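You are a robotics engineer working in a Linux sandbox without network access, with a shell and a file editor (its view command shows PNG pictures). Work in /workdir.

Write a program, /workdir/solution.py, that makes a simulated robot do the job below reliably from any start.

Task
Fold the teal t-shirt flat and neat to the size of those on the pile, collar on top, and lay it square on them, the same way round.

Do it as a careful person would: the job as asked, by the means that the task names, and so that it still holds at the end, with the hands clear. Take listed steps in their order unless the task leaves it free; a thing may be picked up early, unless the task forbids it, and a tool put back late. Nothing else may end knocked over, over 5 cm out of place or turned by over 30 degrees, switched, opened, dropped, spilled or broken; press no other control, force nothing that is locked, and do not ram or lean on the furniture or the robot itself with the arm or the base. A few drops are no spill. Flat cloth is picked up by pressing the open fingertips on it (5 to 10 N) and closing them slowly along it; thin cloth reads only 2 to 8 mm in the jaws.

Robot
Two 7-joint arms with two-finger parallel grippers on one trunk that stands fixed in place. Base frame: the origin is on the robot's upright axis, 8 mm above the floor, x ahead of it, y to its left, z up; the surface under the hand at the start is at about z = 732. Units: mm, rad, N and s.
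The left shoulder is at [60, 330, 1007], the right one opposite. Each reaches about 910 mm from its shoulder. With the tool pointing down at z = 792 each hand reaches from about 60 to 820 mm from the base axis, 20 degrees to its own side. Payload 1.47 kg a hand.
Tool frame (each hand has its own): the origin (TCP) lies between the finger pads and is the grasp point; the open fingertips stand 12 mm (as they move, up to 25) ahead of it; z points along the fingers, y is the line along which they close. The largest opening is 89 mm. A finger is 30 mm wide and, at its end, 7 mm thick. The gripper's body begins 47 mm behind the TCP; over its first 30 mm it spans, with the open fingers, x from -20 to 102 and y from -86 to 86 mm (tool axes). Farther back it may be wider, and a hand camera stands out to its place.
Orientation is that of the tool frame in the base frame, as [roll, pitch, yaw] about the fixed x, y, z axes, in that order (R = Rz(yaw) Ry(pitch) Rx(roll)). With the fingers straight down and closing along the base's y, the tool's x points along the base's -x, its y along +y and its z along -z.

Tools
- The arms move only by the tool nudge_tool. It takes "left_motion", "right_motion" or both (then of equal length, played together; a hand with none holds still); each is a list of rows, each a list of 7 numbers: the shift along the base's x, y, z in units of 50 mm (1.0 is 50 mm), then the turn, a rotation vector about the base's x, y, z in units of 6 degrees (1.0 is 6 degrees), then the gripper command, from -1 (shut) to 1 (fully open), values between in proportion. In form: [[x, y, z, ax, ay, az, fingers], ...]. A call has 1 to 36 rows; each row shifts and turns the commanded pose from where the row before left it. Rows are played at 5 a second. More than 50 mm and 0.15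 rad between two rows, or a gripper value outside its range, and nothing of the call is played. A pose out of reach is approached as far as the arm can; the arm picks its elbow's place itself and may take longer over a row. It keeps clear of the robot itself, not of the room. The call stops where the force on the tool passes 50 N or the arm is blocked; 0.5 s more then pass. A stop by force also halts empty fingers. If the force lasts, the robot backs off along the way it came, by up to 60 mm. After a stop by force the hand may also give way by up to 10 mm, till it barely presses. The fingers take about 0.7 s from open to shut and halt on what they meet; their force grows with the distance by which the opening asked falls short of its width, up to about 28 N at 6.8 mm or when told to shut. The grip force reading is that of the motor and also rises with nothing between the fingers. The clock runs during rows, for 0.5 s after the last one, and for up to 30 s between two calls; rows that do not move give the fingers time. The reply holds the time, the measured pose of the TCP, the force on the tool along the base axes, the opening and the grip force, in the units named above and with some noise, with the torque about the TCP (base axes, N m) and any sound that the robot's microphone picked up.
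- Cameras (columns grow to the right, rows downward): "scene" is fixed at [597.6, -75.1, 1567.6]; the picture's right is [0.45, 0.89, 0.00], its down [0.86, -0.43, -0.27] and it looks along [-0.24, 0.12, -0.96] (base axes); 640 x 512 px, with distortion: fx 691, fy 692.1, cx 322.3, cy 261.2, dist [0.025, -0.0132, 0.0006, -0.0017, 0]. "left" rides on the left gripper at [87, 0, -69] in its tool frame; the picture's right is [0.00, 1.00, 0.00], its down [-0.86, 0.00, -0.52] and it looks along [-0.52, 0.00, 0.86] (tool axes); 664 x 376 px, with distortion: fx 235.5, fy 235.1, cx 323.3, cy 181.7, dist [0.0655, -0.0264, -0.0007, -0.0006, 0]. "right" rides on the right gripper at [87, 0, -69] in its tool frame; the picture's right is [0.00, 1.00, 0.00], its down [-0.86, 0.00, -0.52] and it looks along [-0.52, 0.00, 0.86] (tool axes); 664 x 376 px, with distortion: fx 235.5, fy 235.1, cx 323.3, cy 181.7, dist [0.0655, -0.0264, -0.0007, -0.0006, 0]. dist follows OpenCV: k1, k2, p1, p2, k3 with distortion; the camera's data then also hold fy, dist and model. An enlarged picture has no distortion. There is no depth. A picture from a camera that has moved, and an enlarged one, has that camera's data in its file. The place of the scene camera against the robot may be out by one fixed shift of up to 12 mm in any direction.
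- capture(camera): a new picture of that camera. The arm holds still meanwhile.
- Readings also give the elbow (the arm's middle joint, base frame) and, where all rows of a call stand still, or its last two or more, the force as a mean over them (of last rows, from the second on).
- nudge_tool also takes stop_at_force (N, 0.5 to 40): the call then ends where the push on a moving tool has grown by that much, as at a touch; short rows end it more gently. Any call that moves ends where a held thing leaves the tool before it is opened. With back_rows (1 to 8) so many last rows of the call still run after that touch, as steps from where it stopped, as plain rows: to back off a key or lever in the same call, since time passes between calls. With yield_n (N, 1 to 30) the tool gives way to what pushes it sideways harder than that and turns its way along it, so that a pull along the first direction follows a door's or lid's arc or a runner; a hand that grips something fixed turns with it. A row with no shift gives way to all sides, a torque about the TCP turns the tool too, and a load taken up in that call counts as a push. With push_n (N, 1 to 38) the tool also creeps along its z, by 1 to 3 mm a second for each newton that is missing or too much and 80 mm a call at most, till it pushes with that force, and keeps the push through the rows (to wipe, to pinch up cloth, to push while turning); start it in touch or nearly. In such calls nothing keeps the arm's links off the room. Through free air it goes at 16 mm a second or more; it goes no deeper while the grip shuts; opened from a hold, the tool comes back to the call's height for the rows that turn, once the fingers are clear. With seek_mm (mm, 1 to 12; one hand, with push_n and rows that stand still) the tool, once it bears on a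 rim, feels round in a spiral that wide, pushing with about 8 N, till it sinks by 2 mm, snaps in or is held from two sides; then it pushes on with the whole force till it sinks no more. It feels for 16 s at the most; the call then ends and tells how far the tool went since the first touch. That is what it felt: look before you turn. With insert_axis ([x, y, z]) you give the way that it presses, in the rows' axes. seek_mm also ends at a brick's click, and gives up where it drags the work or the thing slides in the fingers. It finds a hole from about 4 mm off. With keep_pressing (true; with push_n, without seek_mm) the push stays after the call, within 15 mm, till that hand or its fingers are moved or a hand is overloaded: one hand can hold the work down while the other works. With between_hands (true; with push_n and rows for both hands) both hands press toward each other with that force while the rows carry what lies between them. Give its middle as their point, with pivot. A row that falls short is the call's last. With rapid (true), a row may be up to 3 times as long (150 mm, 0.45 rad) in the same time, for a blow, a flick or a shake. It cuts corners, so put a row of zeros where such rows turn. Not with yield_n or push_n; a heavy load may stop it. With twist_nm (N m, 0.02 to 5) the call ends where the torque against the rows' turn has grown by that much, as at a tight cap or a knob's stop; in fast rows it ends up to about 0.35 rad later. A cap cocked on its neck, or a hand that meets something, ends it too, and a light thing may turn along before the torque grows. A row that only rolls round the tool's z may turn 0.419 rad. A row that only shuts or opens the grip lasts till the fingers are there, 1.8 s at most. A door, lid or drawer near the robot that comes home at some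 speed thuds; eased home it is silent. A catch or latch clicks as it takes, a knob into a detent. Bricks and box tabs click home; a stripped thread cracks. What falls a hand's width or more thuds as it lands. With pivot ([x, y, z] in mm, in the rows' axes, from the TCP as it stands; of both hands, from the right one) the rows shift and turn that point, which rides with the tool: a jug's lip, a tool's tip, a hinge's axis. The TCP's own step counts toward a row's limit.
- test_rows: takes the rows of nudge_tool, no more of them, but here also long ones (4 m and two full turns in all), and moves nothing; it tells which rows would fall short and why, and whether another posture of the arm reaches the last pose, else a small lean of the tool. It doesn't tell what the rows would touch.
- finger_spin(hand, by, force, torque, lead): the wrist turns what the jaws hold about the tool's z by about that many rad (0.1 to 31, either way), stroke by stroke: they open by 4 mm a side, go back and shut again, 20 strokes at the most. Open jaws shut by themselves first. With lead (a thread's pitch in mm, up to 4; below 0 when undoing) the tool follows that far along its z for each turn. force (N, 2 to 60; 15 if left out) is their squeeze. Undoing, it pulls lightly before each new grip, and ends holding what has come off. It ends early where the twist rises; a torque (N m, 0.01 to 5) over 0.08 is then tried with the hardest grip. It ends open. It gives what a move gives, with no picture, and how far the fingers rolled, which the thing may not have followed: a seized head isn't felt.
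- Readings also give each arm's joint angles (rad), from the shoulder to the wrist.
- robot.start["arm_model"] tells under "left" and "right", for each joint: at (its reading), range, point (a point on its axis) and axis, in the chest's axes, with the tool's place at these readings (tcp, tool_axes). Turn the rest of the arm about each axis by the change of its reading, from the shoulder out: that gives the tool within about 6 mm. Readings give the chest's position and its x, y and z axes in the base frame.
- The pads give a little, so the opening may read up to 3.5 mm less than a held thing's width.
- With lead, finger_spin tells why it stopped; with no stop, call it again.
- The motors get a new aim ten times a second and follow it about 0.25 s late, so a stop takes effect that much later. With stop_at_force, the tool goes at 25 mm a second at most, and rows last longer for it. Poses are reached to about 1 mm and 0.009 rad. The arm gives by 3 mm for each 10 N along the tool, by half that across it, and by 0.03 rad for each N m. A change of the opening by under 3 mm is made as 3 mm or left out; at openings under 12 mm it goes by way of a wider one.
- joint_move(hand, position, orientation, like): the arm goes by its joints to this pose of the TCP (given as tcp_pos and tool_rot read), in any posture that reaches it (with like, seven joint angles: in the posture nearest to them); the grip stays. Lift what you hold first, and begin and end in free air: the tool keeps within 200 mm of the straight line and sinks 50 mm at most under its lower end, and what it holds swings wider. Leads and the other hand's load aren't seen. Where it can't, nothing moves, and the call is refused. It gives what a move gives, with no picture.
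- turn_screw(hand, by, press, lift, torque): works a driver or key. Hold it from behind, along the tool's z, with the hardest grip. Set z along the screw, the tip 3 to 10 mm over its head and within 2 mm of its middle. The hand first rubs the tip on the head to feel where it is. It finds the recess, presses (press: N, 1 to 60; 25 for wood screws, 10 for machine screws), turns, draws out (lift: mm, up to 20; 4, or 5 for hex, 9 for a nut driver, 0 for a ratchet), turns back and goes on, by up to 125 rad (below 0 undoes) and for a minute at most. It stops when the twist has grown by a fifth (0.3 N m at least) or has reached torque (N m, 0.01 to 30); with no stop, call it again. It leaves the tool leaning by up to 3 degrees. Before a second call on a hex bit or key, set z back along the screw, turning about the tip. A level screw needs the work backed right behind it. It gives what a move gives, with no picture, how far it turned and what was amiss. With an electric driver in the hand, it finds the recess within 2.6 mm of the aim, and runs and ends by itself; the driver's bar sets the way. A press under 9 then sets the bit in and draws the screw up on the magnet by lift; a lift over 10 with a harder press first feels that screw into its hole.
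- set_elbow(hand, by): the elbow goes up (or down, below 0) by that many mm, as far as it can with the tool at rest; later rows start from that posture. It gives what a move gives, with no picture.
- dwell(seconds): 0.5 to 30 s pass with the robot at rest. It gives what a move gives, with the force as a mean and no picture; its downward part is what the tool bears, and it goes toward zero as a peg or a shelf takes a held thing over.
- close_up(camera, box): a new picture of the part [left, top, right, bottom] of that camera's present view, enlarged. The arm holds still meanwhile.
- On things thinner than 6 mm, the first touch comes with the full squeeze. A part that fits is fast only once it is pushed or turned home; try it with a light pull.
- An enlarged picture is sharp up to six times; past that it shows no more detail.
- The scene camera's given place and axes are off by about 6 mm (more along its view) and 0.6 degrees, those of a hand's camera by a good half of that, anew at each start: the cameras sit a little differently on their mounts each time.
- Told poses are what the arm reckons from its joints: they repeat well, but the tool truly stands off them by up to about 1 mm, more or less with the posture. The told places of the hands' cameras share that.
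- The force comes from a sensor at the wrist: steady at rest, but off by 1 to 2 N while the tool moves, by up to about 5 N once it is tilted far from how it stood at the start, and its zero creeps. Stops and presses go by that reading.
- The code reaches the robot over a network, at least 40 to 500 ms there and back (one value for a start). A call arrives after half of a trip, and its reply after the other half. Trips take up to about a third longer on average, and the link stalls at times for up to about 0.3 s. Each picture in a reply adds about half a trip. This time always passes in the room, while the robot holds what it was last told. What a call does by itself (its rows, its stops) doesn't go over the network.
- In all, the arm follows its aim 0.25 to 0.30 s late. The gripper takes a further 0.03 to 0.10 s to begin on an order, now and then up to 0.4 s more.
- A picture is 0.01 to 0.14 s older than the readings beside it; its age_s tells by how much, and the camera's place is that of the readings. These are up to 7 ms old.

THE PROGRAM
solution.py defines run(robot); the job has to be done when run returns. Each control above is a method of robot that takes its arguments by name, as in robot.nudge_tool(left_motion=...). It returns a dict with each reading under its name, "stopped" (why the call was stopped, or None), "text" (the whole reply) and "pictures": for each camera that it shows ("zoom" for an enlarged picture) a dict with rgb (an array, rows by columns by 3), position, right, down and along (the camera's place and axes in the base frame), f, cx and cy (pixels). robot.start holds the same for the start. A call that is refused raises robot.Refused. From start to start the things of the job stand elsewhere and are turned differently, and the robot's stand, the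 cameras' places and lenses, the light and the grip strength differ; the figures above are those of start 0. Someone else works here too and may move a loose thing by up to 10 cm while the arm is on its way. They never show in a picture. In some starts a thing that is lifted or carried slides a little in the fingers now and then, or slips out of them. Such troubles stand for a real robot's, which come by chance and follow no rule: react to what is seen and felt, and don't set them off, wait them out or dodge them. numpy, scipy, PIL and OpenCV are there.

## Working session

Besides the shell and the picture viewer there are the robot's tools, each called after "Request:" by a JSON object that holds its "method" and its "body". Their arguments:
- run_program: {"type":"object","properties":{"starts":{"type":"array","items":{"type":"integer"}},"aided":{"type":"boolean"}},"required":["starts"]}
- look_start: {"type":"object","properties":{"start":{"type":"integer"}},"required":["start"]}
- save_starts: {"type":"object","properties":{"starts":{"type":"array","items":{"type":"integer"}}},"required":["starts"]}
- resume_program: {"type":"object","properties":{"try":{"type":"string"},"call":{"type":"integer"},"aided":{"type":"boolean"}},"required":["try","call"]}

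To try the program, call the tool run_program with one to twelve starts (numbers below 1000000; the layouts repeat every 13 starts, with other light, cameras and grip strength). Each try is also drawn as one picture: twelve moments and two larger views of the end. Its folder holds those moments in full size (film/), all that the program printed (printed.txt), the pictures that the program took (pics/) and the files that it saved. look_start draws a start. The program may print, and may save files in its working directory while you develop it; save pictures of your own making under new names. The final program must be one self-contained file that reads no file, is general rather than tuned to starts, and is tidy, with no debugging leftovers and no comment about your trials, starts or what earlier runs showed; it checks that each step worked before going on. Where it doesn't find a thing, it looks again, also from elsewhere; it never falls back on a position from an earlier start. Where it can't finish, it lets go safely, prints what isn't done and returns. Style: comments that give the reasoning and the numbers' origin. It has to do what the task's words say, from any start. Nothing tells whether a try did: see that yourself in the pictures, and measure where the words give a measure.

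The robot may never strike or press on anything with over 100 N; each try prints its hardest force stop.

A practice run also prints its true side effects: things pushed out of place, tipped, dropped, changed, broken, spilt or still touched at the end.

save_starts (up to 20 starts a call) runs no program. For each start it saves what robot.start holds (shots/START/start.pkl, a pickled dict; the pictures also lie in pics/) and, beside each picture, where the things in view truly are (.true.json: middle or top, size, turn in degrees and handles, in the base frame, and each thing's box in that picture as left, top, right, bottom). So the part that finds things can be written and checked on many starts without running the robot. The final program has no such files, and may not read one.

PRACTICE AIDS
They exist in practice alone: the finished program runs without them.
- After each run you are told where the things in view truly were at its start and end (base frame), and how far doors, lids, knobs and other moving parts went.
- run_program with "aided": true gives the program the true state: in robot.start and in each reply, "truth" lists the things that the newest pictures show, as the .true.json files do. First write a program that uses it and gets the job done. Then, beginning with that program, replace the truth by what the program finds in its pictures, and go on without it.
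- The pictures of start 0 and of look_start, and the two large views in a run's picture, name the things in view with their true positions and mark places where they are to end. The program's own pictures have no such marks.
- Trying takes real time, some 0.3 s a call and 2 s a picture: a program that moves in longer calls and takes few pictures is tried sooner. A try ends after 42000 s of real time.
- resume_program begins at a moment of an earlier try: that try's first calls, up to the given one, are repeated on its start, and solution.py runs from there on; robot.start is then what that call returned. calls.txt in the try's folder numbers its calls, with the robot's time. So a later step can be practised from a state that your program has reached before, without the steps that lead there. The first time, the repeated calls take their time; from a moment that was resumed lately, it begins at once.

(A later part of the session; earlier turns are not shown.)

```bash
cd /workdir && cat src/50_job.py
```

```text
# -------------------------------------------------------------------- the job

V = dict(one=False, redo=False, mess=None, tries=3) #D
CREASE = WIDTH / 2 - 6  # where a side is folded; the loop of the fold adds 6 mm
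RAKE = 0.25             # rad; lifts the inner finger by the folded shirt's thickness, 13 mm over a 50 mm opening


class Lay:
    """Where cloth is trailed out: its held edge ends at origin, and it runs off from there along `along`."""

    def __init__(self, origin, line, side):
        # line points from the right hand to the left; the cloth lies to its left (side 1) or right (-1).
        self.origin, self.line, self.side = origin, line, side
        self.along = direction(line + side * np.pi / 2)

    def place(self, left, back):
        return self.origin + np.multiply.outer(back, self.along) + np.multiply.outer(left, direction(self.line))


class Job(Bench):
    leeway = 1.0  # a factor on the limits for neatness; it grows each time the job is begun anew

    # Spreading the shirt out

    def folding_effort(self, spot):
        """How hard it is to fold a flat shirt whose own point (u, v) lies at spot(u, v)."""
        cost = 0.5 * self.effort(spot(65, 400), spot(-65, 400)) + 0.2 * self.effort(spot(65, 30), spot(-65, 30))
        for hem, cuff in ((spot(side * HEM[0], 35), spot(side * 225, 310)) for side in (1, -1)):
            cost += 0.3 * np.minimum(self.effort(hem, cuff), 400 + self.effort(hem) + self.effort(cuff))
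            cost += 3 * np.maximum(60 - self.plan.read(self.off_pile, cuff), 0) + np.maximum(30 - self.plan.read(self.on_table, cuff), 0)
        return cost

    def places_to_lay(self, shape, span, sides, later):
        """Where cloth of this shape can be laid, best first. later(lay) is the cost of the next steps there."""
        arms = self.arms
        depth = shape[:, 1].max()
        cover = traced(shape, 45)
        cover = np.vstack([cover, (cover + cover.mean(0)) / 2])
        places = self.plan.xy[::3, ::3].reshape(-1, 2)
        places = places[(self.room(places) > -15) & (self.effort(places) < 200)]
        found = []
        for line, side in itertools.product(np.radians(np.arange(20, 161, 10)), sides):
            lay = Lay(places, line, side)
            under = Lay(places[:, None], line, side).place(*cover.T)
            cost = later(lay) + 3 * np.maximum(55 - self.plan.read(self.off_pile, under).min(1), 0)
            margin = self.plan.read(self.on_table, under).min(1)
            cost += 0.6 * np.maximum(45 - margin, 0) + np.maximum(5 - margin, 0) ** 2 / 10
            ends, starts = ([lay.place(left, back) for left in (span / 2, -span / 2)] for back in (0, 0.95 * depth + 25))
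            for hand, end, start in zip(HANDS, ends, starts):
                cost += 0.5 * arms.lean_needed(hand, end, self.z) + 0.1 * arms.lean_needed(hand, start, self.z + depth)
                cost += np.abs(norm(end - arms.shoulder[hand][:2]) - 520) / 100
            cost += 200 * np.maximum(0.35 - self.abreast(*starts), 0) + 60 * (1 - self.abreast(*ends))
            found.append((cost.min(), Lay(places[np.argmin(cost)], line, side)))
        found.sort(key=lambda option: option[0])
        log('lays', [(int(c), int(np.degrees(l.line)), int(l.side)) for c, l in found[:5]]) #D
        return [lay for cost, lay in found[:6] if cost < 600]

    def spread(self, spots, depth, lays, give, heap=False, back=0.95):
        """Lifts the shirt by two spots (the left hand's first), pulls them apart by up to `give`, and trails it out."""
        arms = self.arms
        if not all(spots):
            raise OutOfReach("the hands cannot get to the cloth there")
        left, right = (grips[0].place for grips in spots)
        span, middle, first = norm(left - right), (left + right) / 2, np.pi / 2 + wrap(bearing(left - right) - np.pi / 2)
        top, run = depth + 30, back * depth

        def step(grip, centre, line, span, height):
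            place = centre + (span if grip.hand == "left" else -span) / 2 * direction(line)
            return place, height, self.twisted(grip, place, line - first)

        def over(grip, back, span, height):
            return step(grip, lay.place(0, back), lay.line, span, height)

        def trail(grip, span):
            # The last step goes back a little, or what hangs ahead of the fingers would be tucked under.
            return [over(grip, back, span, height) for back, height in
                    ((run, depth), (run - 0.37 * depth, 0.52 * depth), (run - 0.95 * depth + 65, 50), (-12, 35), (0, 7))]

        def route(_, grip):
            start = lay.place(0, run)
            return [(grip.place, 25, STRAIGHT)] + [
                step(grip, middle + (start - middle) * share, first + (lay.line - first) * share, span - 8, top * share ** 0.6)
                for share in (0.33, 0.66, 1)] + trail(grip, span)[1::2]

        for lay in lays:
            try:
                grips, steps = self.choose(spots, route, tests=4)
                break
            except OutOfReach:
                continue
        else:
            raise OutOfReach("there is no place in reach to lay the shirt")
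        log('lay', lay.origin, np.degrees(lay.line), lay.along, span) #D

        def poses(*both):
            return {hand: self.held(grip, *mine) for (hand, grip), mine in zip(grips.items(), both)}

        self.pinch(grips, steps, heap)
        self.go([(steps[0], 30)] + [(lifted, 60) for lifted in steps[1:4]])
        self.check_hold(HANDS)
        # 2.5 N pulls the edge straight. The hands run on a little, and a pinch lets go at about 6 N.
        arms.go([(poses(*(over(grip, run, min(span + give, 520), top) for grip in grips.values())), 4)],
                stop_at_force=2.5)
        self.check_hold(HANDS)
        span = norm(np.subtract(*(arms.aim[hand].point + arms.aim[hand].rot @ grips[hand].spot for hand in HANDS))) - 10
        log('span', span) #D
        path = [(poses(*both), CARRY) for both in zip(*(trail(grip, span) for grip in grips.values()))]
        self.where = lay.place(0, depth / 2)
        self.go(path + self.release(path[-1][0], [-lay.along] * 2, 22))
        return lay.along

    def face_down(self, sight, left, right):
        """The sides of the line between two held places on which the shirt may be laid, to come face down."""
        side = leftward(unit(left - right)) @ (sight.centre - left)
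        if abs(side) < 90:  # it is still a heap
            return 1, -1
        return [-np.sign(side) if sight.print_area > 500 else np.sign(side)]

    def by_corners(self, sight, corners, heap):
        spots = []
        for hand, corner in zip(HANDS, corners):
            inward = sight.inward(corner)
            spots.append(self.grips(corner + 16 * inward, leftward(inward), 50, 1.35, sweep=False, hands=[hand])
                         if heap else self.edge_grips(corner, inward, 30, 1.0, hands=[hand]))
        # Held wide, as by its sleeves, a shirt hangs less deep than by its hem.
        span, depth = (380, 370) if heap else (450, 350) if norm(corners[0] - corners[1]) > 350 else (270, NECK[1])
        shape = OUTLINE - (0, 15) if span == 270 else np.array([(-1, 0), (1, 0), (0.8, 1), (-0.8, 1)]) * (span / 2 + 30, depth - 20)
        lays = self.places_to_lay(shape, span, self.face_down(sight, *corners),
                                  lambda lay: 0.7 * self.effort(lay.place(150, depth - 50), lay.place(-150, depth - 50)))
        return self.spread(spots, depth, lays, 260, heap=True)

    def corner_pairs(self, sight, trailing):
        """Pairs of corners to take a shapeless shirt by, best first.

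        What hung lowest, and now trails, is the shirt's other end, so taking its two corners soon leads to the hem."""
        way = np.zeros(2) if trailing is None else trailing
        pairs = sorted(itertools.combinations([tip for tip, _ in sight.tips()], 2),
                       key=lambda pair: -norm(pair[0] - pair[1]) - sum(pair) @ way)
        if trailing is not None:
            pairs.insert(0, [sight.edge[np.argmax(sight.edge @ (way + side * leftward(way)))] for side in (0.8, -0.8)])
        return [(a, b) for a, b in pairs if norm(a - b) > 120][:6]

    def by_shoulders(self, sight, shoulders, neck):
        """Hung by its shoulders, the shirt loses its twists and its sleeves fall out."""
        span = norm(shoulders[0] - shoulders[1])
        depth = np.interp(span / 2, (NECK[0], CUFF_TOP[0]), (NECK[1], CUFF_TOP[1])) + 10
        shape = (0, depth - 25) - np.clip(OUTLINE, (-HEM[0], 0), (HEM[0], NECK[1]))
        spots = [self.edge_grips(place, unit(neck.place((0, -330)) - place), 18, 1.0, hands=[hand])
                 for hand, place in zip(HANDS, shoulders)]
        lays = self.places_to_lay(shape, span, self.face_down(sight, *shoulders),
                                  lambda lay: self.folding_effort(lambda u, v: lay.place(u, depth - 25 - v)))
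        return self.spread(spots, depth, lays, 70, back=1.06)

    def drag(self, sight, corner, stages):
        """Takes the shirt with one hand by a corner, carries that through (place, height) stages and lets it go."""
        inward = sight.inward(corner)
        grips, steps = self.choose(
            [self.grips(corner + 22 * inward, leftward(inward), 50, 1.35, sweep=False)],
            lambda _, grip: [(place, height, STRAIGHT) for place, height in [(grip.place, 30)] + stages])
        self.pinch(grips, steps, heap=True)
        self.where = (stages[-2][0] + stages[-1][0]) / 2 if len(stages) > 2 else sight.centre
        self.go([(step, CARRY) for step in steps] + self.release(steps[-1], [-inward], 0))

    def bring(self, sight, pair, trailing):
        """Drags the one of two corners that its hand hardly gets to into that hand's reach."""
        hand, corner = max(zip(HANDS, pair), key=lambda option: self.strain(*option))
        goal = self.free_place(corner, 45, lambda places: 6 * self.strain(hand, places))
        log('bring', hand, corner, goal) #D
        if self.strain(hand, corner) < 30 or not 30 < norm(goal - corner) < 260:
            raise OutOfReach("dragging a corner would not help")
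        self.drag(sight, corner, [(goal, 30), (goal, 8)])
        return trailing

    def fetch(self, sight):
        """Lifts the shirt with one hand, by whatever corner it reaches, and trails it out between the two hands."""
        far = OTHER[self.nearer(sight.centre)] if len(self.hands) == 2 else self.hands[0]
        start = self.free_place(sight.centre, 90, lambda places: 3 * self.strain(far, places)
                                + np.abs(norm(places - self.arms.shoulder[far][:2]) - 550) * 2)
        end = self.free_place(sight.centre, 130, lambda places: 5 * np.abs(norm(places - start) - 260)
                              + 3 * self.effort(*[places, 0 * places + start][:len(self.hands)]))
        log('fetch', start, end) #D
        for corner in sorted((tip for tip, _ in sight.tips()), key=self.effort) + [sight.edge[0]]:
            if V['mess'] is not None: corner = sight.centre + V['mess']; V['mess'] = None; end = start #D
            with contextlib.suppress(OutOfReach):
                return self.drag(sight, corner, [(sight.centre, 520), (start, 520), (start, 400), (end, 30)])
        raise GiveUp("the hands cannot get to the shirt")

    def open_out(self, sight, ways):
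        """Spreads the shirt in the first of these ways that is in reach; returns that way and where the shirt trails."""
        for step, pair, more in ways:
            _DBG['name'] = step.__name__.replace('by_', ''); log('by', _DBG['name']) #D
            with contextlib.suppress(OutOfReach):
                return step, step(sight, pair if self.hands_for(*pair) == HANDS else pair[::-1], more)
        _DBG['name'] = 'fetch'; log('by fetch') #D
        return self.fetch, self.fetch(sight)

    def as_flat(self, sight, neck, limit):
        """The shirt's frame if it lies flat and face down where it can be folded, else None."""
        shirt = Frame(neck.place((0, -NECK[1])), neck.angle)
        borne = self.plan.read(self.on_table, shirt.place(BODY_TRACE)) > 0  # what overhangs droops out of shape
        if borne.mean() < 0.6 or sight.print_area > 300:
            return None
        shirt, miss = fit_outline(sight.edge, BODY_TRACE[borne], [shirt])
        body, effort = shirt.place(BODY_TRACE), self.folding_effort(lambda u, v: shirt.place((u, v)))
        log('flat?', miss, min(sight.reach(shirt, (side, 0), 200, 380) for side in (1, -1)), effort, sight.area, self.room(shirt.place(BODY_TRACE)).min()) #D
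        clear = self.plan.read(self.on_table, body).min() > -35 and self.plan.read(self.off_pile, body).min() > 5
        return shirt if miss < limit and effort < 520 and clear else None

    def flatten(self):
        """Gets the shirt flat and face down where it can be folded; returns the sight of it and its frame."""
        # A flat body misses its outline by 2 to 3 mm, one with a tucked corner by 4. What hanging does not cure
        # is put up with in the end. A curled sleeve does no harm, as it ends up inside the folds.
        trailing, hung, failed, limit = None, 0, 0, 3.2
        for _ in range(16):
            sight, ways = self.look(), []
            if sight.area > 0.74 * FLAT_AREA and (neck := sight.neck()):
                if hung and (shirt := self.as_flat(sight, neck, limit)):
                    return sight, shirt
                trailing = -neck.along
                if hung < 2:
                    ways.append((self.by_shoulders, sight.beside(neck, 165), neck))
            ways += [(self.by_corners, pair, trailing is None) for pair in self.corner_pairs(sight, trailing)]
            if ways and trailing is not None:
                ways.insert(1, (self.bring, ways[0][1], trailing))
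            if V['mess'] is not None: ways = [] #D
            try:
                step, trailing = self.open_out(sight, ways[max(failed - 1, 0):])  # after two failures, another way
                hung, failed = {self.by_shoulders: hung + 1, self.bring: hung}.get(step, 0), 0
                limit += 0.35 * (step == self.by_shoulders)
            except Setback as setback:
                log('setback', setback) #D
                self.let_go()
                trailing, failed = None, failed + 1
        self.look() #D
        raise GiveUp("the shirt would not lie flat")

    # Folding

    def fold(self, spots, creases, way, top, end, tilt, stroke, attempt, draw=0.0):
        """Carries spots along `way`, each to its mirror image in its crease, and strokes them down there.

        With draw, the whole shirt is first pulled that far the other way."""
        def route(number, grip):
            radius = (creases[number] - grip.place) @ way
            height = top or 15 + 0.5 * radius
            steps = [(grip.place + (2 * radius * share - draw) * way, rise * height + (1 - rise) * end[number] * (share > 0.5),
                      swing(-way, tilt * min(1, 1.5 * share)))
                     for share, rise in ((0.03, 0.3), (0.15, 0.7), (0.35, 1), (0.65, 1), (0.85, 0.7), (0.97, 0.3), (1, 0))]
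< truncated lines 249-259 >
...CE[:, 0] < 70 for side in touched], 0)
        creases = [(side * CREASE, v) for side in folded for v in range(10, 400, 20)]
        shirt, miss = fit_outline(sight.edge, np.vstack([BODY_TRACE[unmoved], *creases]),
                                  [shirt, Frame(sight.centre - 210 * shirt.along, shirt.angle)])
        own = shirt.own(sight.edge)
        log('widths', miss, np.ptp(own[:, 1]), np.array([[sight.reach(shirt, (s, 0), v - 10, v + 10) for v in (15, 100, 200, 300, 385)] for s in (1, -1)])) #D
        if miss > 6.5 or abs(np.ptp(own[:, 1]) - NECK[1]) > 22:
            raise Setback("the shirt no longer lies flat")
        for side in touched:
            narrowest = min(sight.reach(shirt, (side, 0), v - 10, v + 10) for v in (100, 200, 300, 385))
            # The first crease may run a little askew, for the second is made parallel to it.
            widest = np.max(side * own[:, 0] - (len(folded) < 2) * 0.05 * (NECK[1] - own[:, 1]))
            if narrowest < 72 or side in folded and widest > WIDTH / 2 + 12:
                raise Setback("a side is not folded as it should be")
        return sight, shirt

    def fold_side(self, side, sight, shirt, attempt):
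        """Folds in what still sticks out on one side: by cuff and hem at once, or else by the first of them."""
        out = side * shirt.across
        own = shirt.own(sight.edge)
        cuff = np.clip(own[np.argmax(side * own[:, 0] * (own[:, 1] > 230)), 1] - 10, 295, 345)
        hem = 45 + 8 * attempt
        other = sight.reach(shirt, (-side, 0), hem, hem + 20)
        second = other < HEM[0] - 25

        def part(v):
            u, end = (CREASE - second * max(other - 92, 0), 7) if v == hem else (CREASE - 2, 26) if second else (CREASE, 9)
            edge = sight.edge_along(shirt.place((0, v)), out)
            edge = edge - max(12 - self.plan.read(self.on_table, edge), 0) * out  # what overhangs cannot be pinched
            log('side', shirt.own(edge).round()) #D
            if side * shirt.own(edge)[0] < u + 30:
                raise OutOfReach("nothing sticks out there")
            return self.edge_grips(edge, -out, 18 + 3 * attempt + 4 * (v == hem)), shirt.place((side * u, 0)), end

        for marks in [(cuff, hem)] * (attempt < 3) + [(cuff,), (CUFF_LOW[1] + 25,), (hem,)]:
            with contextlib.suppress(OutOfReach):
                spots, creases, ends = zip(*map(part, marks))
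                return self.fold(spots, creases, -out, None, ends, 0.5, 15, attempt)
        raise OutOfReach("the hands cannot fold the side in as it lies")

    def fold_in_half(self, sight, shirt, attempt):
        # The strip's own middle line, from its two ends.
        ends = [shirt.place(((sight.reach(shirt, (1, 0), v - 30, v + 30) - sight.reach(shirt, (-1, 0), v - 30, v + 30)) / 2, v))
                for v in (60, 350)]
        strip = Frame(sight.edge_along(ends[0], -shirt.along), bearing(ends[1] - ends[0]))
        neck = sight.reach(strip, (0, 1), -70, 70)
        edges = [sight.edge_along(strip.place((side * (sight.reach(strip, (side, 0), 360, 390) - 19), 350)), strip.along)
                 for side in (1, -1)]
        beyond = NECK[1] - CORNER[1] + 26
        crease = strip.place((0, (neck - beyond) / 2))
        draw = min(range(0, 161, 40), key=lambda draw: draw / 5 + self.effort(*strip.place([(72, draw - 50), (-72, draw - 50)])) ** 2 / 200)
        log('half', neck, draw, [strip.own(e).round() for e in edges]) #D
        self.where = strip.place((0, 80 + draw))
        spots = [self.edge_grips(edge, -strip.along, 26 + 3 * attempt, 1.15) for edge in edges]
        for pull in (draw, draw / 2, draw + 40, 0):
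            with contextlib.suppress(OutOfReach):
                return self.fold(spots, [crease] * 2, -strip.along, 130, [16] * 2, 0, 28, attempt, pull)
        raise OutOfReach("the hands cannot fold the shirt in half where it lies")

    @staticmethod
    def as_halved(angle, sight):
        """Checks that the shirt is folded over, print up; returns the sight of it and its frame.

        Its collar may still hang over the table's edge."""
        if abs(sight.area / FOLDED_AREA - 1) > 0.25 or sight.print_area < 1000:
            raise Setback("the shirt is not folded in half")
        return sight, fit_folded(sight.edge, [angle])[0]

    def as_packet(self, angle, sight, finished=False):
        """Checks that the shirt is smooth and shaped like those on the pile; returns the sight of it and its frame."""
        self.as_halved(angle, sight)
        packet, miss = fit_folded(sight.edge, [angle])
        size = np.ptp(packet.own(sight.edge), axis=0)
        # An edge more than 15 mm inside the outline means that a lower layer sticks out that far.
        creased = sight.top.area(sight.creases(15) & (norm(sight.top.xy - packet.place((0, LENGTH / 2))) > COLLAR))
        log('size', size, miss, sight.print_area, creased) #D
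        # Hanging from the hands and being patted smooths the shirt, so less is asked of it before that.
        most_miss, most_creased = np.multiply((4.4, 300) if finished else (5.6, 1200), self.leeway)
        if miss > most_miss or creased > most_creased or np.abs(size - (WIDTH, LENGTH)).max() > 24:
            raise Setback("the folded shirt is not as neat as the others")
        return sight, packet

    # Putting it on the pile

    def carry(self, sight, packet, attempt):
        """Peels the folded shirt up by both sides, lets it hang and rolls it down onto the pile, fold first."""
        fold, collar = -sight.reach(packet, (0, -1), -60, 60), sight.reach(packet, (0, 1), -70, 70)
        drop = 412 - (collar - fold) - 35
        edges = [sight.edge_along(packet.place((0, fold + drop)), side * packet.across) for side in (1, -1)]
        packet = Frame(packet.place((packet.own(np.mean(edges, 0))[0], fold)), packet.angle)
        goal = Frame(self.pile.place((-2, (fold - collar) / 2 + 2)), self.pile.angle)
        twist, half, top = wrap(goal.angle - packet.angle), norm(edges[0] - edges[1]) / 2, self.pile_height
        log('packet', collar - fold, 2 * half, np.degrees(twist)) #D

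        def route(_, grip):
            u = packet.own(grip.place)[0]
            u += np.sign(u) * 6
            steps = [(packet.place((u, drop * np.cos(a) + 25 * np.sin(a))), grip.z - self.z + 10 + drop * np.sin(a), STRAIGHT) for a in (0.15, 0.6, 1.1)]
            for share in (0, 0.33, 0.66, 1):
                frame = Frame(packet.place((0, 20)) * (1 - share) + goal.place((0, -25)) * share, packet.angle + twist * share)
                steps.append((frame.place((u, 0)), drop + top + 35, turn(UP, twist * share)))
            return steps + [(goal.place((u, drop * np.cos(a) - 25 * np.sin(a))), top + 8 + (drop - 50) * np.sin(a), turn(UP, twist))
                            for a in (1.57, 1.1, 0.7, 0.35, 0.12, 0)]

        for apart in range(104 - 12 * min(attempt, 1), 120, 6):
            with contextlib.suppress(OutOfReach):
                grips, steps = self.choose([self.edge_grips(edge, -side * packet.across, half - apart / 2, 0.4, rake=RAKE)
                                            for side, edge in zip((1, -1), edges)], route, steady=1.3)
                break
        else:
            raise OutOfReach("the two hands cannot carry the shirt to the pile")
        # All the layers keep the jaws over 6 mm apart. With under 5, the lower half is loose and would fall open.
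        self.pinch(grips, steps, layers=3, deeper=0.5 * attempt, least=5.6 if attempt < 2 else 4)
        self.go([(step, 35) for step in steps[:7]])
        self.check_hold(grips)
        if attempt < 2 and self.pile_moved(self.arms.picture(self.nearer(goal.origin)), 12):
            self.go([(step, 30) for step in steps[5::-1]] + self.release(steps[0], [packet.across, -packet.across], 30, 44))
            self.measure_pile()
            raise Setback("the pile has been moved")
        self.go([(step, 30) for step in steps[7:]])
        self.where = self.pile.origin
        self.go(self.release(steps[-1], [goal.across, -goal.across], 30, 44))

    def beside_pile(self, sight):
        return self.pile.place((np.sign(self.pile.own(sight.centre)[0]) * (WIDTH + 90), -10))

    def draw_onto_pile(self, sight, packet, attempt):
        """With one hand: takes the side next to the pile by its middle, and draws the shirt up over the pile's edge."""
        side = -np.sign(self.pile.own(sight.centre)[0])
        beside = self.beside_pile(sight)
        if not self.ground(sight.centre) and norm(sight.centre - beside) > 30:
            self.slide(sight, beside, wrap(self.pile.angle - packet.angle))
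            sight, packet = self.as_packet(self.pile.angle, self.look(8))
        own = packet.own(sight.edge)
        packet = Frame(packet.place((own.min(0) + own.max(0)) / 2), packet.angle)
        edge = sight.edge_along(packet.place((0, -8)), side * packet.across)
        twist, way = turn(UP, wrap(self.pile.angle - packet.angle)), -side * self.pile.own(packet.origin)[0]
        # (way still to go, height over the pile): held this high, the cloth slides over the edge without pushing it.
        stages = (215, 40), (150, 45), (100, 55), (45, 58), (10, 38), (-8, 18), (-8, 8)

        def route(_, grip):
            u, v = packet.own(grip.place)
            return [(grip.place, grip.z - self.z + 20, STRAIGHT)] + [
                (self.pile.place((u - side * back, v)), self.pile_height + height, twist) for back, height in stages if back < way]

        grips, steps = self.choose([self.edge_grips(edge, -side * packet.across, 40, 0.3, rake=RAKE)], route)
        self.pinch(grips, steps, layers=3, deeper=0.5 * attempt, least=4)
        self.go([(step, 25) for step in steps])
        self.where = self.pile.origin
        self.go(self.release(steps[-1], [side * self.pile.across], 30, 44))

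    def stack(self, sight, packet, attempt):
        try:
            if V['one']: raise OutOfReach #D
            self.carry(sight, packet, attempt)
        except OutOfReach:
            self.draw_onto_pile(sight, packet, attempt)
        _DBG['name'] = 'placed' #D

    def as_stacked(self, sight, finished=False):
        """Checks that the shirt lies on the pile, square and still folded."""
        if not self.ground(sight.centre):
            raise Setback("the shirt is not on the pile")
        own = self.pile.own(sight.edge)
        log('placed', own.min(0), own.max(0), sight.area / np.ptp(own, axis=0).prod()) #D
        if _DBG['name'] == 'patted': side_view(self, self.nearer(self.pile.origin)) #D
        if V['redo'] and _DBG['name'] == 'patted': V.update(redo=False); raise Setback('test') #D
        self.as_packet(self.pile.angle, sight, finished)
        beyond = np.array([own.max(0), -own.min(0)]) - (WIDTH / 2, LENGTH / 2)
        if beyond.max() > 16 or beyond.min() < -20:
            raise Setback("the shirt does not lie square on the pile")
        return sight

    def pat(self):
        """Pats the shirt down on the pile; friction between the layers then keeps the loops of its folds flat."""
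        hand, z, path = self.nearer(self.pile.origin), self.z + self.pile_height, []
        rot = tool(bearing(self.arms.outward(hand, self.pile.origin)))
        for v, u in itertools.product((45, -22, -87), (0, -63, 63)):
            pose = self.arms.eased(hand, Pose(np.append(self.pile.place((u, v)), z), rot, 20))
            # About 5 N squeezes the folded shirt to 10 mm. The pauses keep the fingers from cutting corners.
            high, low = ({hand: pose.resting(z + height)} for height in (50, 9))
            path += [(high, CARRY), (high, CARRY), (low, 21), (low, 21), (high, 21)]
        self.go(path)

    # The whole job

    def insist(self, step, seen, before, after):
        """Does a step and returns what after() makes of the sight. If it failed, it is tried again as long
        as before() finds the shirt as it was."""
        for attempt in range(4):
            try:
                step(*seen, attempt)
            except OutOfReach:
                raise
            except Setback as setback:
                log('setback', setback); _DBG['name'] = 'again' #D
                self.let_go()
            sight = self.look(8)
            try:
                return after(sight)
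            except Setback as setback:
                log('setback', setback) #D
                trouble = setback
            try:
                seen = before(sight)
            except Setback:
                break
        raise trouble

    def turn_round(self, sight, packet):
        # Turned, its corners sweep 145 mm. The arms work best together straight ahead of the trunk.
        both = all(norm(self.pile.origin - shoulder[:2]) < 960 for shoulder in self.arms.shoulder.values())
        goal = self.free_place(sight.centre if both else self.beside_pile(sight), 160, lambda places: both * norm(places - (540, -30)) ** 2 / 100)
        self.slide(sight, goal, wrap(self.pile.angle - packet.angle))

    def fold_and_stack(self):
        partial = functools.partial
        sight, shirt = self.flatten()
        _DBG['shirt'] = (shirt.origin.tolist(), float(shirt.angle)) #D
        first = max((1, -1), key=lambda side: self.effort(*shirt.place([(side * HEM[0], 35), (side * 225, 310)])) > 200)
        for *folded, side in ((first,), (first, -first)):
            touched = partial(self.as_strip, shirt, folded + [side])
            _DBG['name'] = f'side{side}' #D
            sight, shirt = self.insist(partial(self.fold_side, side), (sight, shirt),
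                                       partial(touched, folded), partial(touched, folded + [side]))
        _DBG['name'] = 'half' #D
        sight, packet = self.insist(self.fold_in_half, (sight, shirt),
                                    partial(self.as_strip, shirt, (1, -1), (1, -1)), partial(self.as_halved, shirt.angle + np.pi))
        self.turn_round(sight, packet)
        self.measure_pile()
        seen = self.as_packet(self.pile.angle, self.look(8))
        _DBG['name'] = 'placed' #D
        self.insist(self.stack, seen, partial(self.as_packet, self.pile.angle), self.as_stacked)
        self.pat()
        _DBG['name'] = 'patted' #D
        self.as_stacked(self.look(8), finished=True)


def run(robot):
    V.update(VARIANTS.get(round(10 * robot.start['pictures']['scene']['position'][0]), {})); log('variant', V) #D
    job = Job(robot)
    try:
        job.survey()
        for _ in range(5):
            if _ == V['tries']: break #D
            try:
                return job.fold_and_stack()
            except Setback as setback:
                log('restart', setback); _DBG['name'] = 'restart' #D
                trouble = setback
                job.leeway += 0.1
                job.let_go()
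    except (Setback, GiveUp) as reason:
        import traceback; log(traceback.format_exc()) #D
        trouble = reason
        job.let_go()
    print("Not done:", trouble)
```

```bash
cd /workdir && sed -n 236,262p src/50_job.py; cat src/40_bench.py
```

```text
    # Folding

    def fold(self, spots, creases, way, top, end, tilt, stroke, attempt, draw=0.0):
        """Carries spots along `way`, each to its mirror image in its crease, and strokes them down there.

        With draw, the whole shirt is first pulled that far the other way."""
        def route(number, grip):
            radius = (creases[number] - grip.place) @ way
            height = top or 15 + 0.5 * radius
            steps = [(grip.place + (2 * radius * share - draw) * way, rise * height + (1 - rise) * end[number] * (share > 0.5),
                      swing(-way, tilt * min(1, 1.5 * share)))
                     for share, rise in ((0.03, 0.3), (0.15, 0.7), (0.35, 1), (0.65, 1), (0.85, 0.7), (0.97, 0.3), (1, 0))]
            return [(grip.place - back * way, 20, STRAIGHT) for back in (0, draw) if draw] + steps

        grips, steps = self.choose(spots, route)
        self.pinch(grips, steps, deeper=0.5 * attempt, least=1.7)  # two layers read 2 mm; a single one slips out
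        self.go([(step, 35) for step in steps])
        self.go(self.release(steps[-1], [way] * 2, stroke))

    @staticmethod
    def as_strip(shirt, touched, folded, sight):
        """Checks that the shirt lies flat with these sides folded in; returns the sight of it and its frame."""
        unmoved = np.all([side * BODY_TRACE[:, 0] < 70 for side in touched], 0)
        creases = [(side * CREASE, v) for side in folded for v in range(10, 400, 20)]
        shirt, miss = fit_outline(sight.edge, np.vstack([BODY_TRACE[unmoved], *creases]),
                                  [shirt, Frame(sight.centre - 210 * shirt.along, shirt.angle)])
# ------------------------------------------------------------------ the bench

class Grip:
    """A pinch: the pose with the jaws open, the pose with them shut, and the held spot in tool axes."""

    def __init__(self, hand, start, shut, closing, spot, strain):
        self.hand, self.start, self.shut, self.closing, self.strain = hand, start, shut, closing, strain
        self.place, self.z = spot[:2], spot[2]
        self.spot = (spot - shut.point) @ shut.rot

    def pose(self, spot, turned):
        """The pose that brings the held spot there, with the tool turned from how it took hold."""
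        rot = turned @ self.shut.rot
        return Pose(spot - rot @ self.spot, rot, 0)


class Bench:
    """The table, the pile on it, and the plain things the hands do there."""

    def __init__(self, robot):
        self.robot = robot
        self.arms = Arms(robot)
        self.hands = HANDS      # those that reach the table
        self.z = 750.0          # the usual height of a table, till it is seen and felt
        self.pile_height = 42.0  # likewise for a pile of two shirts
        self.where = None       # the shirt's last known place
        self.pile = None        # the frame of the pile's top shirt
        self.plan = None        # the grid for these two maps of distances:
        self.on_table = self.off_pile = None

    def at(self, place, height):
        return np.array([place[0], place[1], self.z + height])

    def go(self, path, **options):
        stopped = self.arms.go(path, **options)
        if stopped:
            raise Setback(stopped)

    # Finding things

    def survey(self):
        """Finds the shirt, the table's height and edges, and the pile."""
        arms = self.arms
        first = {camera: balanced(picture) for camera, picture in self.robot.start["pictures"].items()}
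        pictures = [dict(first[hand], clear=arms.clear_of_fingers(hand, first[hand])) for hand in HANDS]
        self.search(first.values())
        self.hands = tuple(hand for hand in HANDS if norm(self.where - arms.shoulder[hand][:2]) < 1000)
        if not self.hands:
            raise GiveUp("the shirt is out of reach")
        self.settle(self.viewpoints(self.where))
        near = [arms.picture(hand) for hand in self.hands]
        if len(near) == 1:
            near.append(self.look_beside(250 if self.hands == ("left",) else -250))
        # Two sight lines to the heap give a first height, close enough to start feeling for the table.
        heap = meeting_point([p["position"] for p in near], [rays(p, middle_pixel(shirt_pixels(p)))[0] for p in near])
        log('heap', heap) #D
        self.where, self.z = heap[:2], heap[2]
        self.map_table(pictures + near)
        self.spot_pile(near)
        self.feel_table(Sight(near, self.where, self.z))
        for aside in (0, -300, 300):
            if aside:
                near.append(self.look_beside(aside))
            self.map_table(pictures + near)
            if self.spot_pile(near) and self.measure_pile():
                break
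        else:
            raise GiveUp("there is no pile of folded shirts in view")
        self.pile_height = self.feel(self.nearer(self.pile.origin), self.pile.origin, self.pile_height) + 2 - self.z
        show('table', self.plan, self.plan.lay(near[-1], self.z, near[-1]['rgb'])[0], [self.table_edge, self.pile.place(FOLDED)]) #D

    def nearer(self, place):
        return min(self.hands, key=lambda hand: norm(place - self.arms.shoulder[hand][:2]))

    def look_down(self, place, height=520):
        """One picture from straight above a place."""
        hand = self.nearer(place)
        self.arms.go([(self.viewpoints(place, hand, height), BRISK)])
        return self.arms.picture(hand)

    def look_beside(self, left):
        return self.look_down(self.where + left * leftward(unit(self.where)))

    def search(self, pictures=()):
        """Finds the shirt roughly: in these pictures, or else by looking all round the robot."""
        around = (self.look_down(620 * direction(angle)) for angle in np.radians((0, -45, -90, -20, 20, 45, 90)))
        for picture in itertools.chain(sorted(pictures, key=lambda p: -shirt_pixels(p).sum()), around):
            pixels = shirt_pixels(picture)
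            if pixels.sum() > 1500:  # half of the heap, from 0.7 m
                self.where = on_plane(picture, middle_pixel(pixels), self.z)[0]
                return
        raise GiveUp("there is no teal shirt in view")

    def settle(self, poses):
        """Takes the arms to these poses in their easiest posture. One may have to wait for the other."""
        waiting = list(poses)
        for hand in 2 * waiting:
            if hand in waiting:
                try:
                    self.arms.swing_to(hand, poses[hand])
                    waiting.remove(hand)
                except self.robot.Refused:
                    continue
        if waiting:
            self.arms.go([(poses, BRISK)])

    def map_table(self, pictures):
        self.plan = plan = Top(self.where, 900, 5.0)
        seen = np.zeros((plan.size, plan.size), bool)
        for picture in pictures:
            shirt = shirt_pixels(picture)
            if shirt.sum() > 1500:
                patch = grown(table_pixels(picture["rgb"], shirt, picture["clear"]), 3)  # blur ate the rim
                seen |= plan.lay(picture, self.z, patch.astype(np.float32))[0] > 0.5
        if not seen.any():
            raise GiveUp("the shirt does not lie on a table")
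        self.table_edge = cv2.convexHull(plan.outline(seen).astype(np.float32))[:, 0]
        self.on_table = plan.depth(plan.fill(self.table_edge))
        self.off_pile = np.full(seen.shape, 999.0)

    def pile_colour(self, top, picture):
        """Where a picture shows the pile's top shirt. Its outline is that of its rounded edges, 10 mm down."""
        _, printed = cloth_score(picture["rgb"])
        colour = coloured(picture["rgb"]) & ~grown(printed, 3) & picture["clear"]
        return ((top.lay(picture, self.z + self.pile_height - 10, colour.astype(np.float32))[0] > 0.5)
                & (self.plan.read(self.on_table, top.xy) > -30))

    def spot_pile(self, pictures):
        """Finds the pile roughly: the largest patch on the table that has a strong colour but is not the shirt."""
        pile = largest(opened(np.any([self.pile_colour(self.plan, picture) for picture in pictures], 0), 4))
        if pile.any():
            self.pile = Frame(self.plan.point(middle_pixel(pile)), 0)
            self.off_pile = -self.plan.depth(pile)
        return pile.any()

    def measure_pile(self):
        """Measures the pile from straight above, where its height does not shift its outline."""
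        place = self.pile.origin
        for height in (380, 520, 380, 450):
            top = Top(place, 320, 2.0)
            mask = self.pile_colour(top, self.look_down(place, height))
            mask &= grown(largest(opened(mask, 12)), 12)
            if not mask.any():
                continue
            edge = top.outline(mask)
            pile, miss = fit_folded(edge, np.radians(cv2.minAreaRect(np.float32(edge))[2] + np.arange(0, 360, 90)))
            place = pile.origin
            log('pile', pile.origin, np.degrees(wrap(pile.angle)), miss, np.ptp(pile.own(top.outline(mask)), axis=0), _DBG.get('pile')) #D
            if miss < 4 and 0.75 < top.area(mask) / FOLDED_AREA < 1.15:
                self.pile, self.off_pile = pile, -self.plan.depth(self.plan.fill(pile.place(FOLDED)))
                return True
        return False

    def pile_moved(self, picture, margin):
        """Whether a picture shows the pile beyond its known outline, or bare table within it."""
        top = Top(self.pile.origin, 260, 4.0)
        colour = opened(self.pile_colour(top, picture), 3)
        shown = picture["clear"] & ~grown(cloth_score(picture["rgb"])[0] > TEAL, 6) & (picture["rgb"].min(2) > 90)
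        bare = ~colour & (top.lay(picture, self.z + self.pile_height - 10, shown.astype(np.float32))[0] > 0.99)
        off = self.plan.read(self.off_pile, top.xy)
        beyond = ndimage.binary_propagation(colour & (off < 0), mask=colour) & (off > margin)
        log('pile moved?', top.area(beyond), top.area(bare & (off < -margin))) #D
        return top.area(beyond | bare & (off < -margin)) > 1000  # a strip of 5 mm along one side

    def feel(self, hand, place, height):
        """Touches what the pictures put at about this height; returns its true z."""
        above = self.arms.eased(hand, Pose(self.at(place, height + 40), tool(bearing(self.arms.outward(hand, place))), 18))
        high = self.arms.eased(hand, above.moved(100 * UP))
        self.go([({hand: high}, BRISK), ({hand: above}, 30)])
        if not self.arms.go([({hand: above.moved(-100 * UP)}, 3)], stop_at_force=4):
            raise GiveUp("the table is not where the pictures put it")
        z = self.arms.measured(hand).lowest()
        log('felt', self.z + height, z) #D
        self.go([({hand: high}, CARRY)])
        return z

    def feel_table(self, sight):
        """Finds the table's height by touching a bare place."""
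        places = self.plan.xy[::4, ::4].reshape(-1, 2)
        room = np.minimum(self.room(places), cKDTree(sight.top.xy[sight.mask][::7]).query(places)[0])
        hand = self.hands[0]
        cost = (norm(places - self.arms.aim[hand].point[:2]) + 50 * self.arms.lean_needed(hand, places, self.z)
                + 20 * np.maximum(130 - room, 0))
        self.z = self.feel(hand, places[np.argmin(cost)], 0)
        self.arms.floor = self.z + 110  # a wrist's radius, and room for the pile under it

    def room(self, places):
        """Distance from the table's edge or the pile, whichever is nearer."""
        return np.minimum(self.plan.read(self.on_table, places), self.plan.read(self.off_pile, places) - 20)

    def ground(self, place):
        return self.pile_height if self.plan.read(self.off_pile, place) < 0 else 0

    def aside(self, busy, places):
        """The pose, by hand, that keeps an idle hand out of the way while the busy ones work at these places."""
        poses = {}
        for hand in set(self.hands) - set(busy):
            side = 1 if hand == "left" else -1
            point = self.at((420, side * max(np.max(side * np.asarray(places)[:, 1]) + 350, 330)), 400)
            poses[hand] = self.arms.eased(hand, Pose(point, tool(bearing(self.arms.outward(hand, point)), 0.3), WIDE))
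        return poses

    def viewpoints(self, place, only=None, height=520):
        """Poses that look at a place: from both sides, or with only one hand from straight above."""
        hands = [only] if only else self.hands
        views = self.aside(hands, [place])
        for hand in hands:
            eye = place + (len(hands) - 1) * np.array([-40, 200 if hand == "left" else -200])
            views[hand] = self.arms.viewpoint(hand, self.at(eye, height), self.at(place, 0))
        return views

    def look(self, height=4):
        """Looks at the shirt, whose edges lie about this high over its support, till all of it is in view."""
        sight = None
        for _ in range(3):
            # On the pile it is seen just as the pile was measured, so that the camera's errors cancel.
            ground = self.ground(self.where)
            only = self.nearer(self.pile.origin) if ground else None
            views = self.viewpoints(self.where, only)
            if any(norm(self.arms.aim[hand].point - pose.point) > 50 for hand, pose in views.items()):
                self.arms.go([(views, BRISK)])
            self.settle({hand: pose for hand, pose in views.items() if self.arms.cramped(hand)})
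            pictures = {hand: self.arms.picture(hand) for hand in ([only] if only else self.hands)}
            try:
                sight = Sight(pictures.values(), self.where, self.z + ground + height)
            except Setback:
                self.search()
                continue
            self.where = sight.centre
            if sight.whole and self.ground(self.where) == ground:
                break
        if sight is None:
            raise GiveUp("the shirt is not on the table")
        record(self, sight, list(pictures.values())[0], only or self.hands[0], ground + height) #D
        if not ground and self.pile_moved(pictures[self.nearer(self.pile.origin)], 30):
            self.measure_pile()
        return sight

    # Taking hold and letting go

    def hands_for(self, a, b):
        """Which hand takes which of two places so that the arms do not cross."""
        return min((HANDS, HANDS[::-1]), key=lambda hands: sum(
            norm(place - self.arms.shoulder[hand][:2]) for hand, place in zip(hands, (a, b))))

    def abreast(self, left, right):
        """1 if hands at these places stand side by side, 0 if one is behind the other, below 0 if crossed."""
        ahead = sum(direction(bearing((left + right) / 2 - self.arms.shoulder[hand][:2])) for hand in HANDS)
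        return np.sin(bearing(left - right) - bearing(ahead))

    def strain(self, hand, places):
        """The lean, in degrees, that a hand needs at these places, with extra for what makes a pinch unsure."""
        lean = self.arms.lean_needed(hand, places, self.z)
        nearness = 300 - norm(places - self.arms.shoulder[hand][:2])
        return lean + np.clip(6 * (lean - 34), 0, 300) + np.maximum(nearness, 0) / 2

    def effort(self, *places):
        """The strain of getting a hand to each of one or two places, with the arms uncrossed."""
        efforts = []
        for hands in itertools.permutations(self.hands, len(places)):
            at = dict(zip(hands, places))
            crossed = len(at) == 2 and self.abreast(at["left"], at["right"]) < -0.6
            efforts.append(999 * crossed + sum(self.strain(hand, place) for hand, place in at.items()))
        return np.min(efforts, 0, initial=1999)

    def grips(self, place, across, opening, slack, sweep=True, rake=0.0, hands=None):
        """The ways to pinch at place, shutting along `across` or up to slack (rad) off it.

        With sweep, one finger stays at the place and the other comes to it, moving along `across`;
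        rake lifts the first of them, for thick cloth. Far places need a lean. The tool leans only
        about its closing line, so that both fingertips still meet the table."""
        found = []
        for hand in hands or self.hands:
            if self.plan.read(self.on_table, place) < 5 or self.arms.lean_needed(hand, place, self.z) > 90:
                continue
            outward, spot = bearing(self.arms.outward(hand, place)), self.at(place, self.ground(place))
            own = []
            for flip, off in itertools.product((0, np.pi), np.linspace(-slack, slack, 7)):
                heading = wrap(bearing(leftward(across)) + flip + off - outward)
                if abs(heading) > WRIST_TURN:
                    continue
                closing = direction(bearing(across) + off)
                for lean in np.radians(np.arange(-18, 49, 6)):
                    rot = swing(closing, rake) @ tool(outward + heading, lean)
                    # A leaning finger touches with its rear corner, so that is what goes to the place.
                    ahead = 0.7 * FINGER_HALF * np.clip(lean / 0.35, -1, 1) * direction(outward + heading)
                    shut = Pose(self.at(place + ahead, 0), rot, 0).resting(spot[2])
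                    travel = sweep * opening / 2 * rot[:, 1] * np.sign(rot[:2, 1] @ closing)
                    start = shut.moved(-travel, opening).resting(spot[2])
                    if self.arms.reaches(hand, start) and (spot[2] > self.z or self.clear_of_pile(start)):
                        own.append(Grip(hand, start, shut, closing, spot, abs(lean) + abs(off) + abs(heading) / 20))
            found += sorted(own, key=lambda grip: grip.strain)[:24]
        return found

    def clear_of_pile(self, pose):
        fingers = np.array([(x, y * (pose.opening / 2 + thick), z) for x in (-FINGER_HALF, FINGER_HALF)
                            for y in (-1, 1) for thick, z in ((7, 0), (20, -self.pile_height))])
        # The shirts under the top one stick out by up to 14 mm.
        return self.plan.read(self.off_pile, pose.point[:2] + fingers @ pose.rot[:2].T).min() > 16

    def edge_grips(self, edge, inward, bite, slack=0.8, **options):
        """The ways to take an edge: one finger holds the cloth down, the other turns the edge up against it."""
        return self.grips(edge + bite * inward, inward, bite + 10, slack, **options)

    def held(self, grip, place, height, turned=STRAIGHT):
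        """The pose that holds the pinched spot there, leant as reach demands, with the camera off the table."""
        pose = grip.pose(self.at(place, height), turned)
        dip = np.arcsin(-pose.rot[2, 0]) - 0.4
        if dip > 0:
            pose.rot = swing(unit(pose.rot[:2, 0]), dip) @ pose.rot
        pose = grip.pose(self.at(place, height), self.arms.eased(grip.hand, pose).rot @ grip.shut.rot.T)
        ground = self.ground(place)
        return pose.resting(max(pose.lowest(), self.z + max(min(height, ground + 12), ground)))

    def twisted(self, grip, place, angle):
        """The tool's turn about the upright by this angle, or as far as the wrist follows at that place."""
        heading = wrap(bearing(grip.shut.rot[:, 0]) - bearing(self.arms.outward(grip.hand, place)))
        return turn(UP, np.clip(heading + angle, -WRIST_TURN, WRIST_TURN) - heading)

    def choose(self, spots, route, tests=8, steady=0.7):
        """The easiest grips on one or two spots that can follow a route, with the poses along it.

        route(spot's number, grip) gives the (place, height, turn of the tool) to pass."""
        arms = self.arms

        def able(number, grips):
            for grip in grips:
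                steps = route(number, grip)
                poses = [self.held(grip, *step) for step in steps]
                if all(arms.stretch(grip.hand, pose) < arms.span + 8 for pose in poses):
                    eased = max(norm(turn_between(step[2] @ grip.shut.rot, pose.rot)) for step, pose in zip(steps, poses))
                    yield grip.strain + steady * eased + (arms.stretch(grip.hand, grip.shut) / 900) ** 2, grip, poses

        choices = []
        for choice in itertools.product(*itertools.starmap(able, enumerate(spots))):
            costs, grips, poses = zip(*choice)
            gap = np.inf
            if len(grips) == 2:
                gap = 0 if grips[0].hand == grips[1].hand else min(a.gap(b) for a, b in zip(*poses))
            if gap > HAND_GAP:
                steps = [{grip.hand: pose for grip, pose in zip(grips, step)} for step in zip(*poses)]
                choices.append((sum(costs) + 3 / gap, {grip.hand: grip for grip in grips}, steps))
        refused = []
        for cost, grips, steps in sorted(choices, key=lambda choice: choice[0]):
            # When the same hands have failed at the same spots again and again, the others get their turn.
            if refused.count(list(grips)) >= tests:
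                continue
            path = self.approach(grips, steps) + [({hand: grip.start for hand, grip in grips.items()}, CARRY)]
            path += [(step, CARRY) for step in steps]
            if arms.hands_clear(path + self.rise(steps[-1])):
                if arms.can(path):
                    log('grips', cost, [(h, int(np.degrees(bearing(g.shut.rot[:, 0]))), int(np.degrees(np.arcsin(np.clip(g.shut.rot[2, 0], -1, 1)))), int(np.degrees(np.arccos(np.clip(-steps[-1][h].rot[2, 2], -1, 1))))) for h, g in grips.items()]) #D
                    return grips, steps
                refused.append(list(grips))
        log('no way', [len(s) for s in spots], len(choices), len(refused)) #D
        raise OutOfReach("the hands cannot get to the cloth there")

    def drawn_back(self, hand, pose, height):
        """A pose above this one and nearer to the hand's own shoulder, where it is not under the other arm."""
        return self.arms.eased(hand, pose.moved(np.append(-0.5 * height * self.arms.outward(hand, pose.point), height)))

    def approach(self, grips, steps):
        """The path that brings the open jaws to just above the cloth, and an idle hand out of the way."""
        high = {hand: self.drawn_back(hand, grip.start, 85) for hand, grip in grips.items()}
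        high.update(self.aside(grips, [self.where] + [pose.point[:2] for step in steps for pose in step.values()]))
        return [(high, BRISK), ({hand: grip.start.moved(24 * UP) for hand, grip in grips.items()}, 40)]

    def pinch(self, grips, steps, heap=False, layers=0.0, deeper=0.0, least=0.7):
        """Presses the open fingertips on the cloth and shuts them along it, rising by `layers` at the end."""
        arms = self.arms
        path = self.approach(grips, steps)
        # Flat cloth is pressed with about 7 N when the fingertips are sent to the level of the table top.
        level = {hand: (-0.5 if layers else -1.2 - min(2 * norm(grip.shut.rot[:2, 2]), 0.8)) - deeper
                 for hand, grip in grips.items()}

        def pressed(hands):
            return {hand: grips[hand].start.moved(level[hand] * UP) for hand in hands}

        if heap:  # its thickness is unknown and has to be felt
            self.go(path)
            path, feeling = [], list(grips)
            while feeling and (stopped := arms.go([(pressed(feeling), 5)], stop_at_force=5)):
                for hand in list(feeling):
                    height = arms.aim[hand].lowest() - grips[hand].z
                    if f"{OTHER[hand]} hand" not in stopped or height < 3:
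                        level[hand] = max(height - 2.5, -1.5)
                        feeling.remove(hand)
        path.append((pressed(grips), 8.2))
        for share in (0.25, 0.5, 0.75, 1, 1):
            rise = layers * max(2 * share - 1, 0)
            path.append(({hand: grip.start.towards(grip.shut, share).resting(grip.z + level[hand] + rise)
                          for hand, grip in grips.items()}, 20))
        self.go(path)
        if min(arms.measured(hand).opening for hand in grips) < least:
            self.go(self.release({hand: arms.aim[hand].moved(5 * UP) for hand in grips},
                                 [-grip.closing for grip in grips.values()], 20 + 3 * layers))
            raise Setback("the jaws caught too little cloth")

    def check_hold(self, hands):
        for hand in hands:
            if not self.arms.holds(hand):
                raise Setback(f"the {hand} hand has no cloth")

    def release(self, poses, outwards, stroke, opening=26):
        """The legs that undo a pinch: the outer finger draws off, the inner one strokes the edge flat.

        The jaws then come level and open wider, so that no cloth goes up with them."""
        ajar, off, clear = {}, {}, {}
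        for (hand, pose), outward in zip(poses.items(), outwards):
            closing = pose.rot[:, 1] * np.sign(pose.rot[:2, 1] @ outward)
            level = swing(unit(closing[:2]), -np.arcsin(closing[2])) @ pose.rot
            for leg, way, rot, jaws, rise in ((ajar, 0, pose.rot, opening, 0), (off, stroke, pose.rot, 44, 0),
                                              (clear, stroke + 12, level, 60, 14)):
                for share in np.linspace(1, 0, 11):  # beside the pile the stroke is cut short
                    point = pose.point + share * (jaws / 2 * closing + np.append(way * outward, 0))
                    leg[hand] = self.arms.eased(hand, Pose(point, rot, jaws)).resting(pose.lowest() + rise)
                    if pose.lowest() > self.z + self.pile_height or self.clear_of_pile(leg[hand]):
                        break
        return [(ajar, 12), (off, 14), (clear, 22)] + self.rise(clear)

    def rise(self, poses):
        above = {hand: self.arms.eased(hand, pose.moved(45 * UP)) for hand, pose in poses.items()}
        back = {hand: self.drawn_back(hand, pose, 60) for hand, pose in above.items()}
        return [(above, 26), (back, BRISK), (self.viewpoints(self.where), BRISK)]

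    def free_place(self, near, radius, cost):
        """The place with this much room round it that is nearest, counting cost(places) as distance."""
        places = self.plan.xy[::2, ::2].reshape(-1, 2)
        return places[np.argmin(norm(places - near) + 10 * np.maximum(radius - self.room(places), 0) + cost(places))]

    def slide(self, sight, goal, twist):
        """Lays one hand's open fingertips on the folded shirt, slides it to the goal and turns it there."""
        arms = self.arms
        options = []
        for hand, by in itertools.product(self.hands, (twist, twist - np.sign(twist) * 2 * np.pi)):
            first = bearing(arms.outward(hand, goal)) - by / 2
            places = np.linspace(sight.centre, goal, 3)[[0, 1, 2, 2, 2, 2, 2]]
            poses = [Pose(self.at(place, 0), tool(first + by * share), WIDE)
                     for place, share in zip(places, (0, 0, 0, 0.25, 0.5, 0.75, 1))]
            options.append((abs(by) + max(arms.stretch(hand, pose) for pose in poses) / 100, hand, poses))
        for _, hand, poses in sorted(options, key=lambda option: option[0]):
            path = [({hand: poses[0].resting(self.z + 140), **self.aside([hand], [sight.centre, goal])}, BRISK),
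                    ({hand: poses[0].resting(self.z + 30)}, 35)]
            if arms.can(path + [({hand: pose.resting(self.z + 8)}, 20) for pose in poses]):
                break
        else:
            raise OutOfReach("no hand can turn the shirt where it lies")
        self.go(path)
        # The pads grip cloth far better than the table does, so a light touch takes all of it along.
        arms.go([({hand: poses[0].resting(self.z + 1)}, 4)], stop_at_force=3.5)
        level = arms.aim[hand].lowest()
        self.where = goal
        log('spin', hand, sight.centre, goal, level - self.z) #D
        self.go([({hand: pose.resting(level)}, 20) for pose in poses[1:]] + self.rise({hand: poses[-1].resting(level)}))
        _DBG['name'] = 'spun' #D

    def let_go(self):
        """Sets down what is held, on free table in easy reach, opens the hands and takes them up."""
        arms = self.arms
        now = {hand: arms.aim[hand] for hand in self.hands}
        holding = [hand for hand in now if arms.holds(hand) and now[hand].point[2] > self.z + 130]
        if holding:
            middle = np.mean([now[hand].point[:2] for hand in holding], 0)
            goal = self.free_place(middle, 240, lambda places: 10 * sum(
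                arms.lean_needed(hand, places + offset, self.z) for hand in now for offset in (0, now[hand].point[:2] - middle)))
            over = {hand: arms.eased(hand, pose.moved(np.append(goal - middle, 0))) for hand, pose in now.items()}
            arms.go([(over, CARRY), ({hand: arms.eased(hand, over[hand].resting(self.z + 70)) for hand in holding}, 35)])
            self.where = goal
        ajar = {hand: arms.aim[hand].moved(3 * UP, max(arms.aim[hand].opening, 35)) for hand in now}
        above = {hand: self.drawn_back(hand, pose, max(self.z + 180 - pose.point[2], 0)) for hand, pose in ajar.items()}
        arms.go([(ajar, 25), (above, 35)])
        views = self.viewpoints(self.where)
        arms.go([(views, BRISK)])
        self.settle(views)
```

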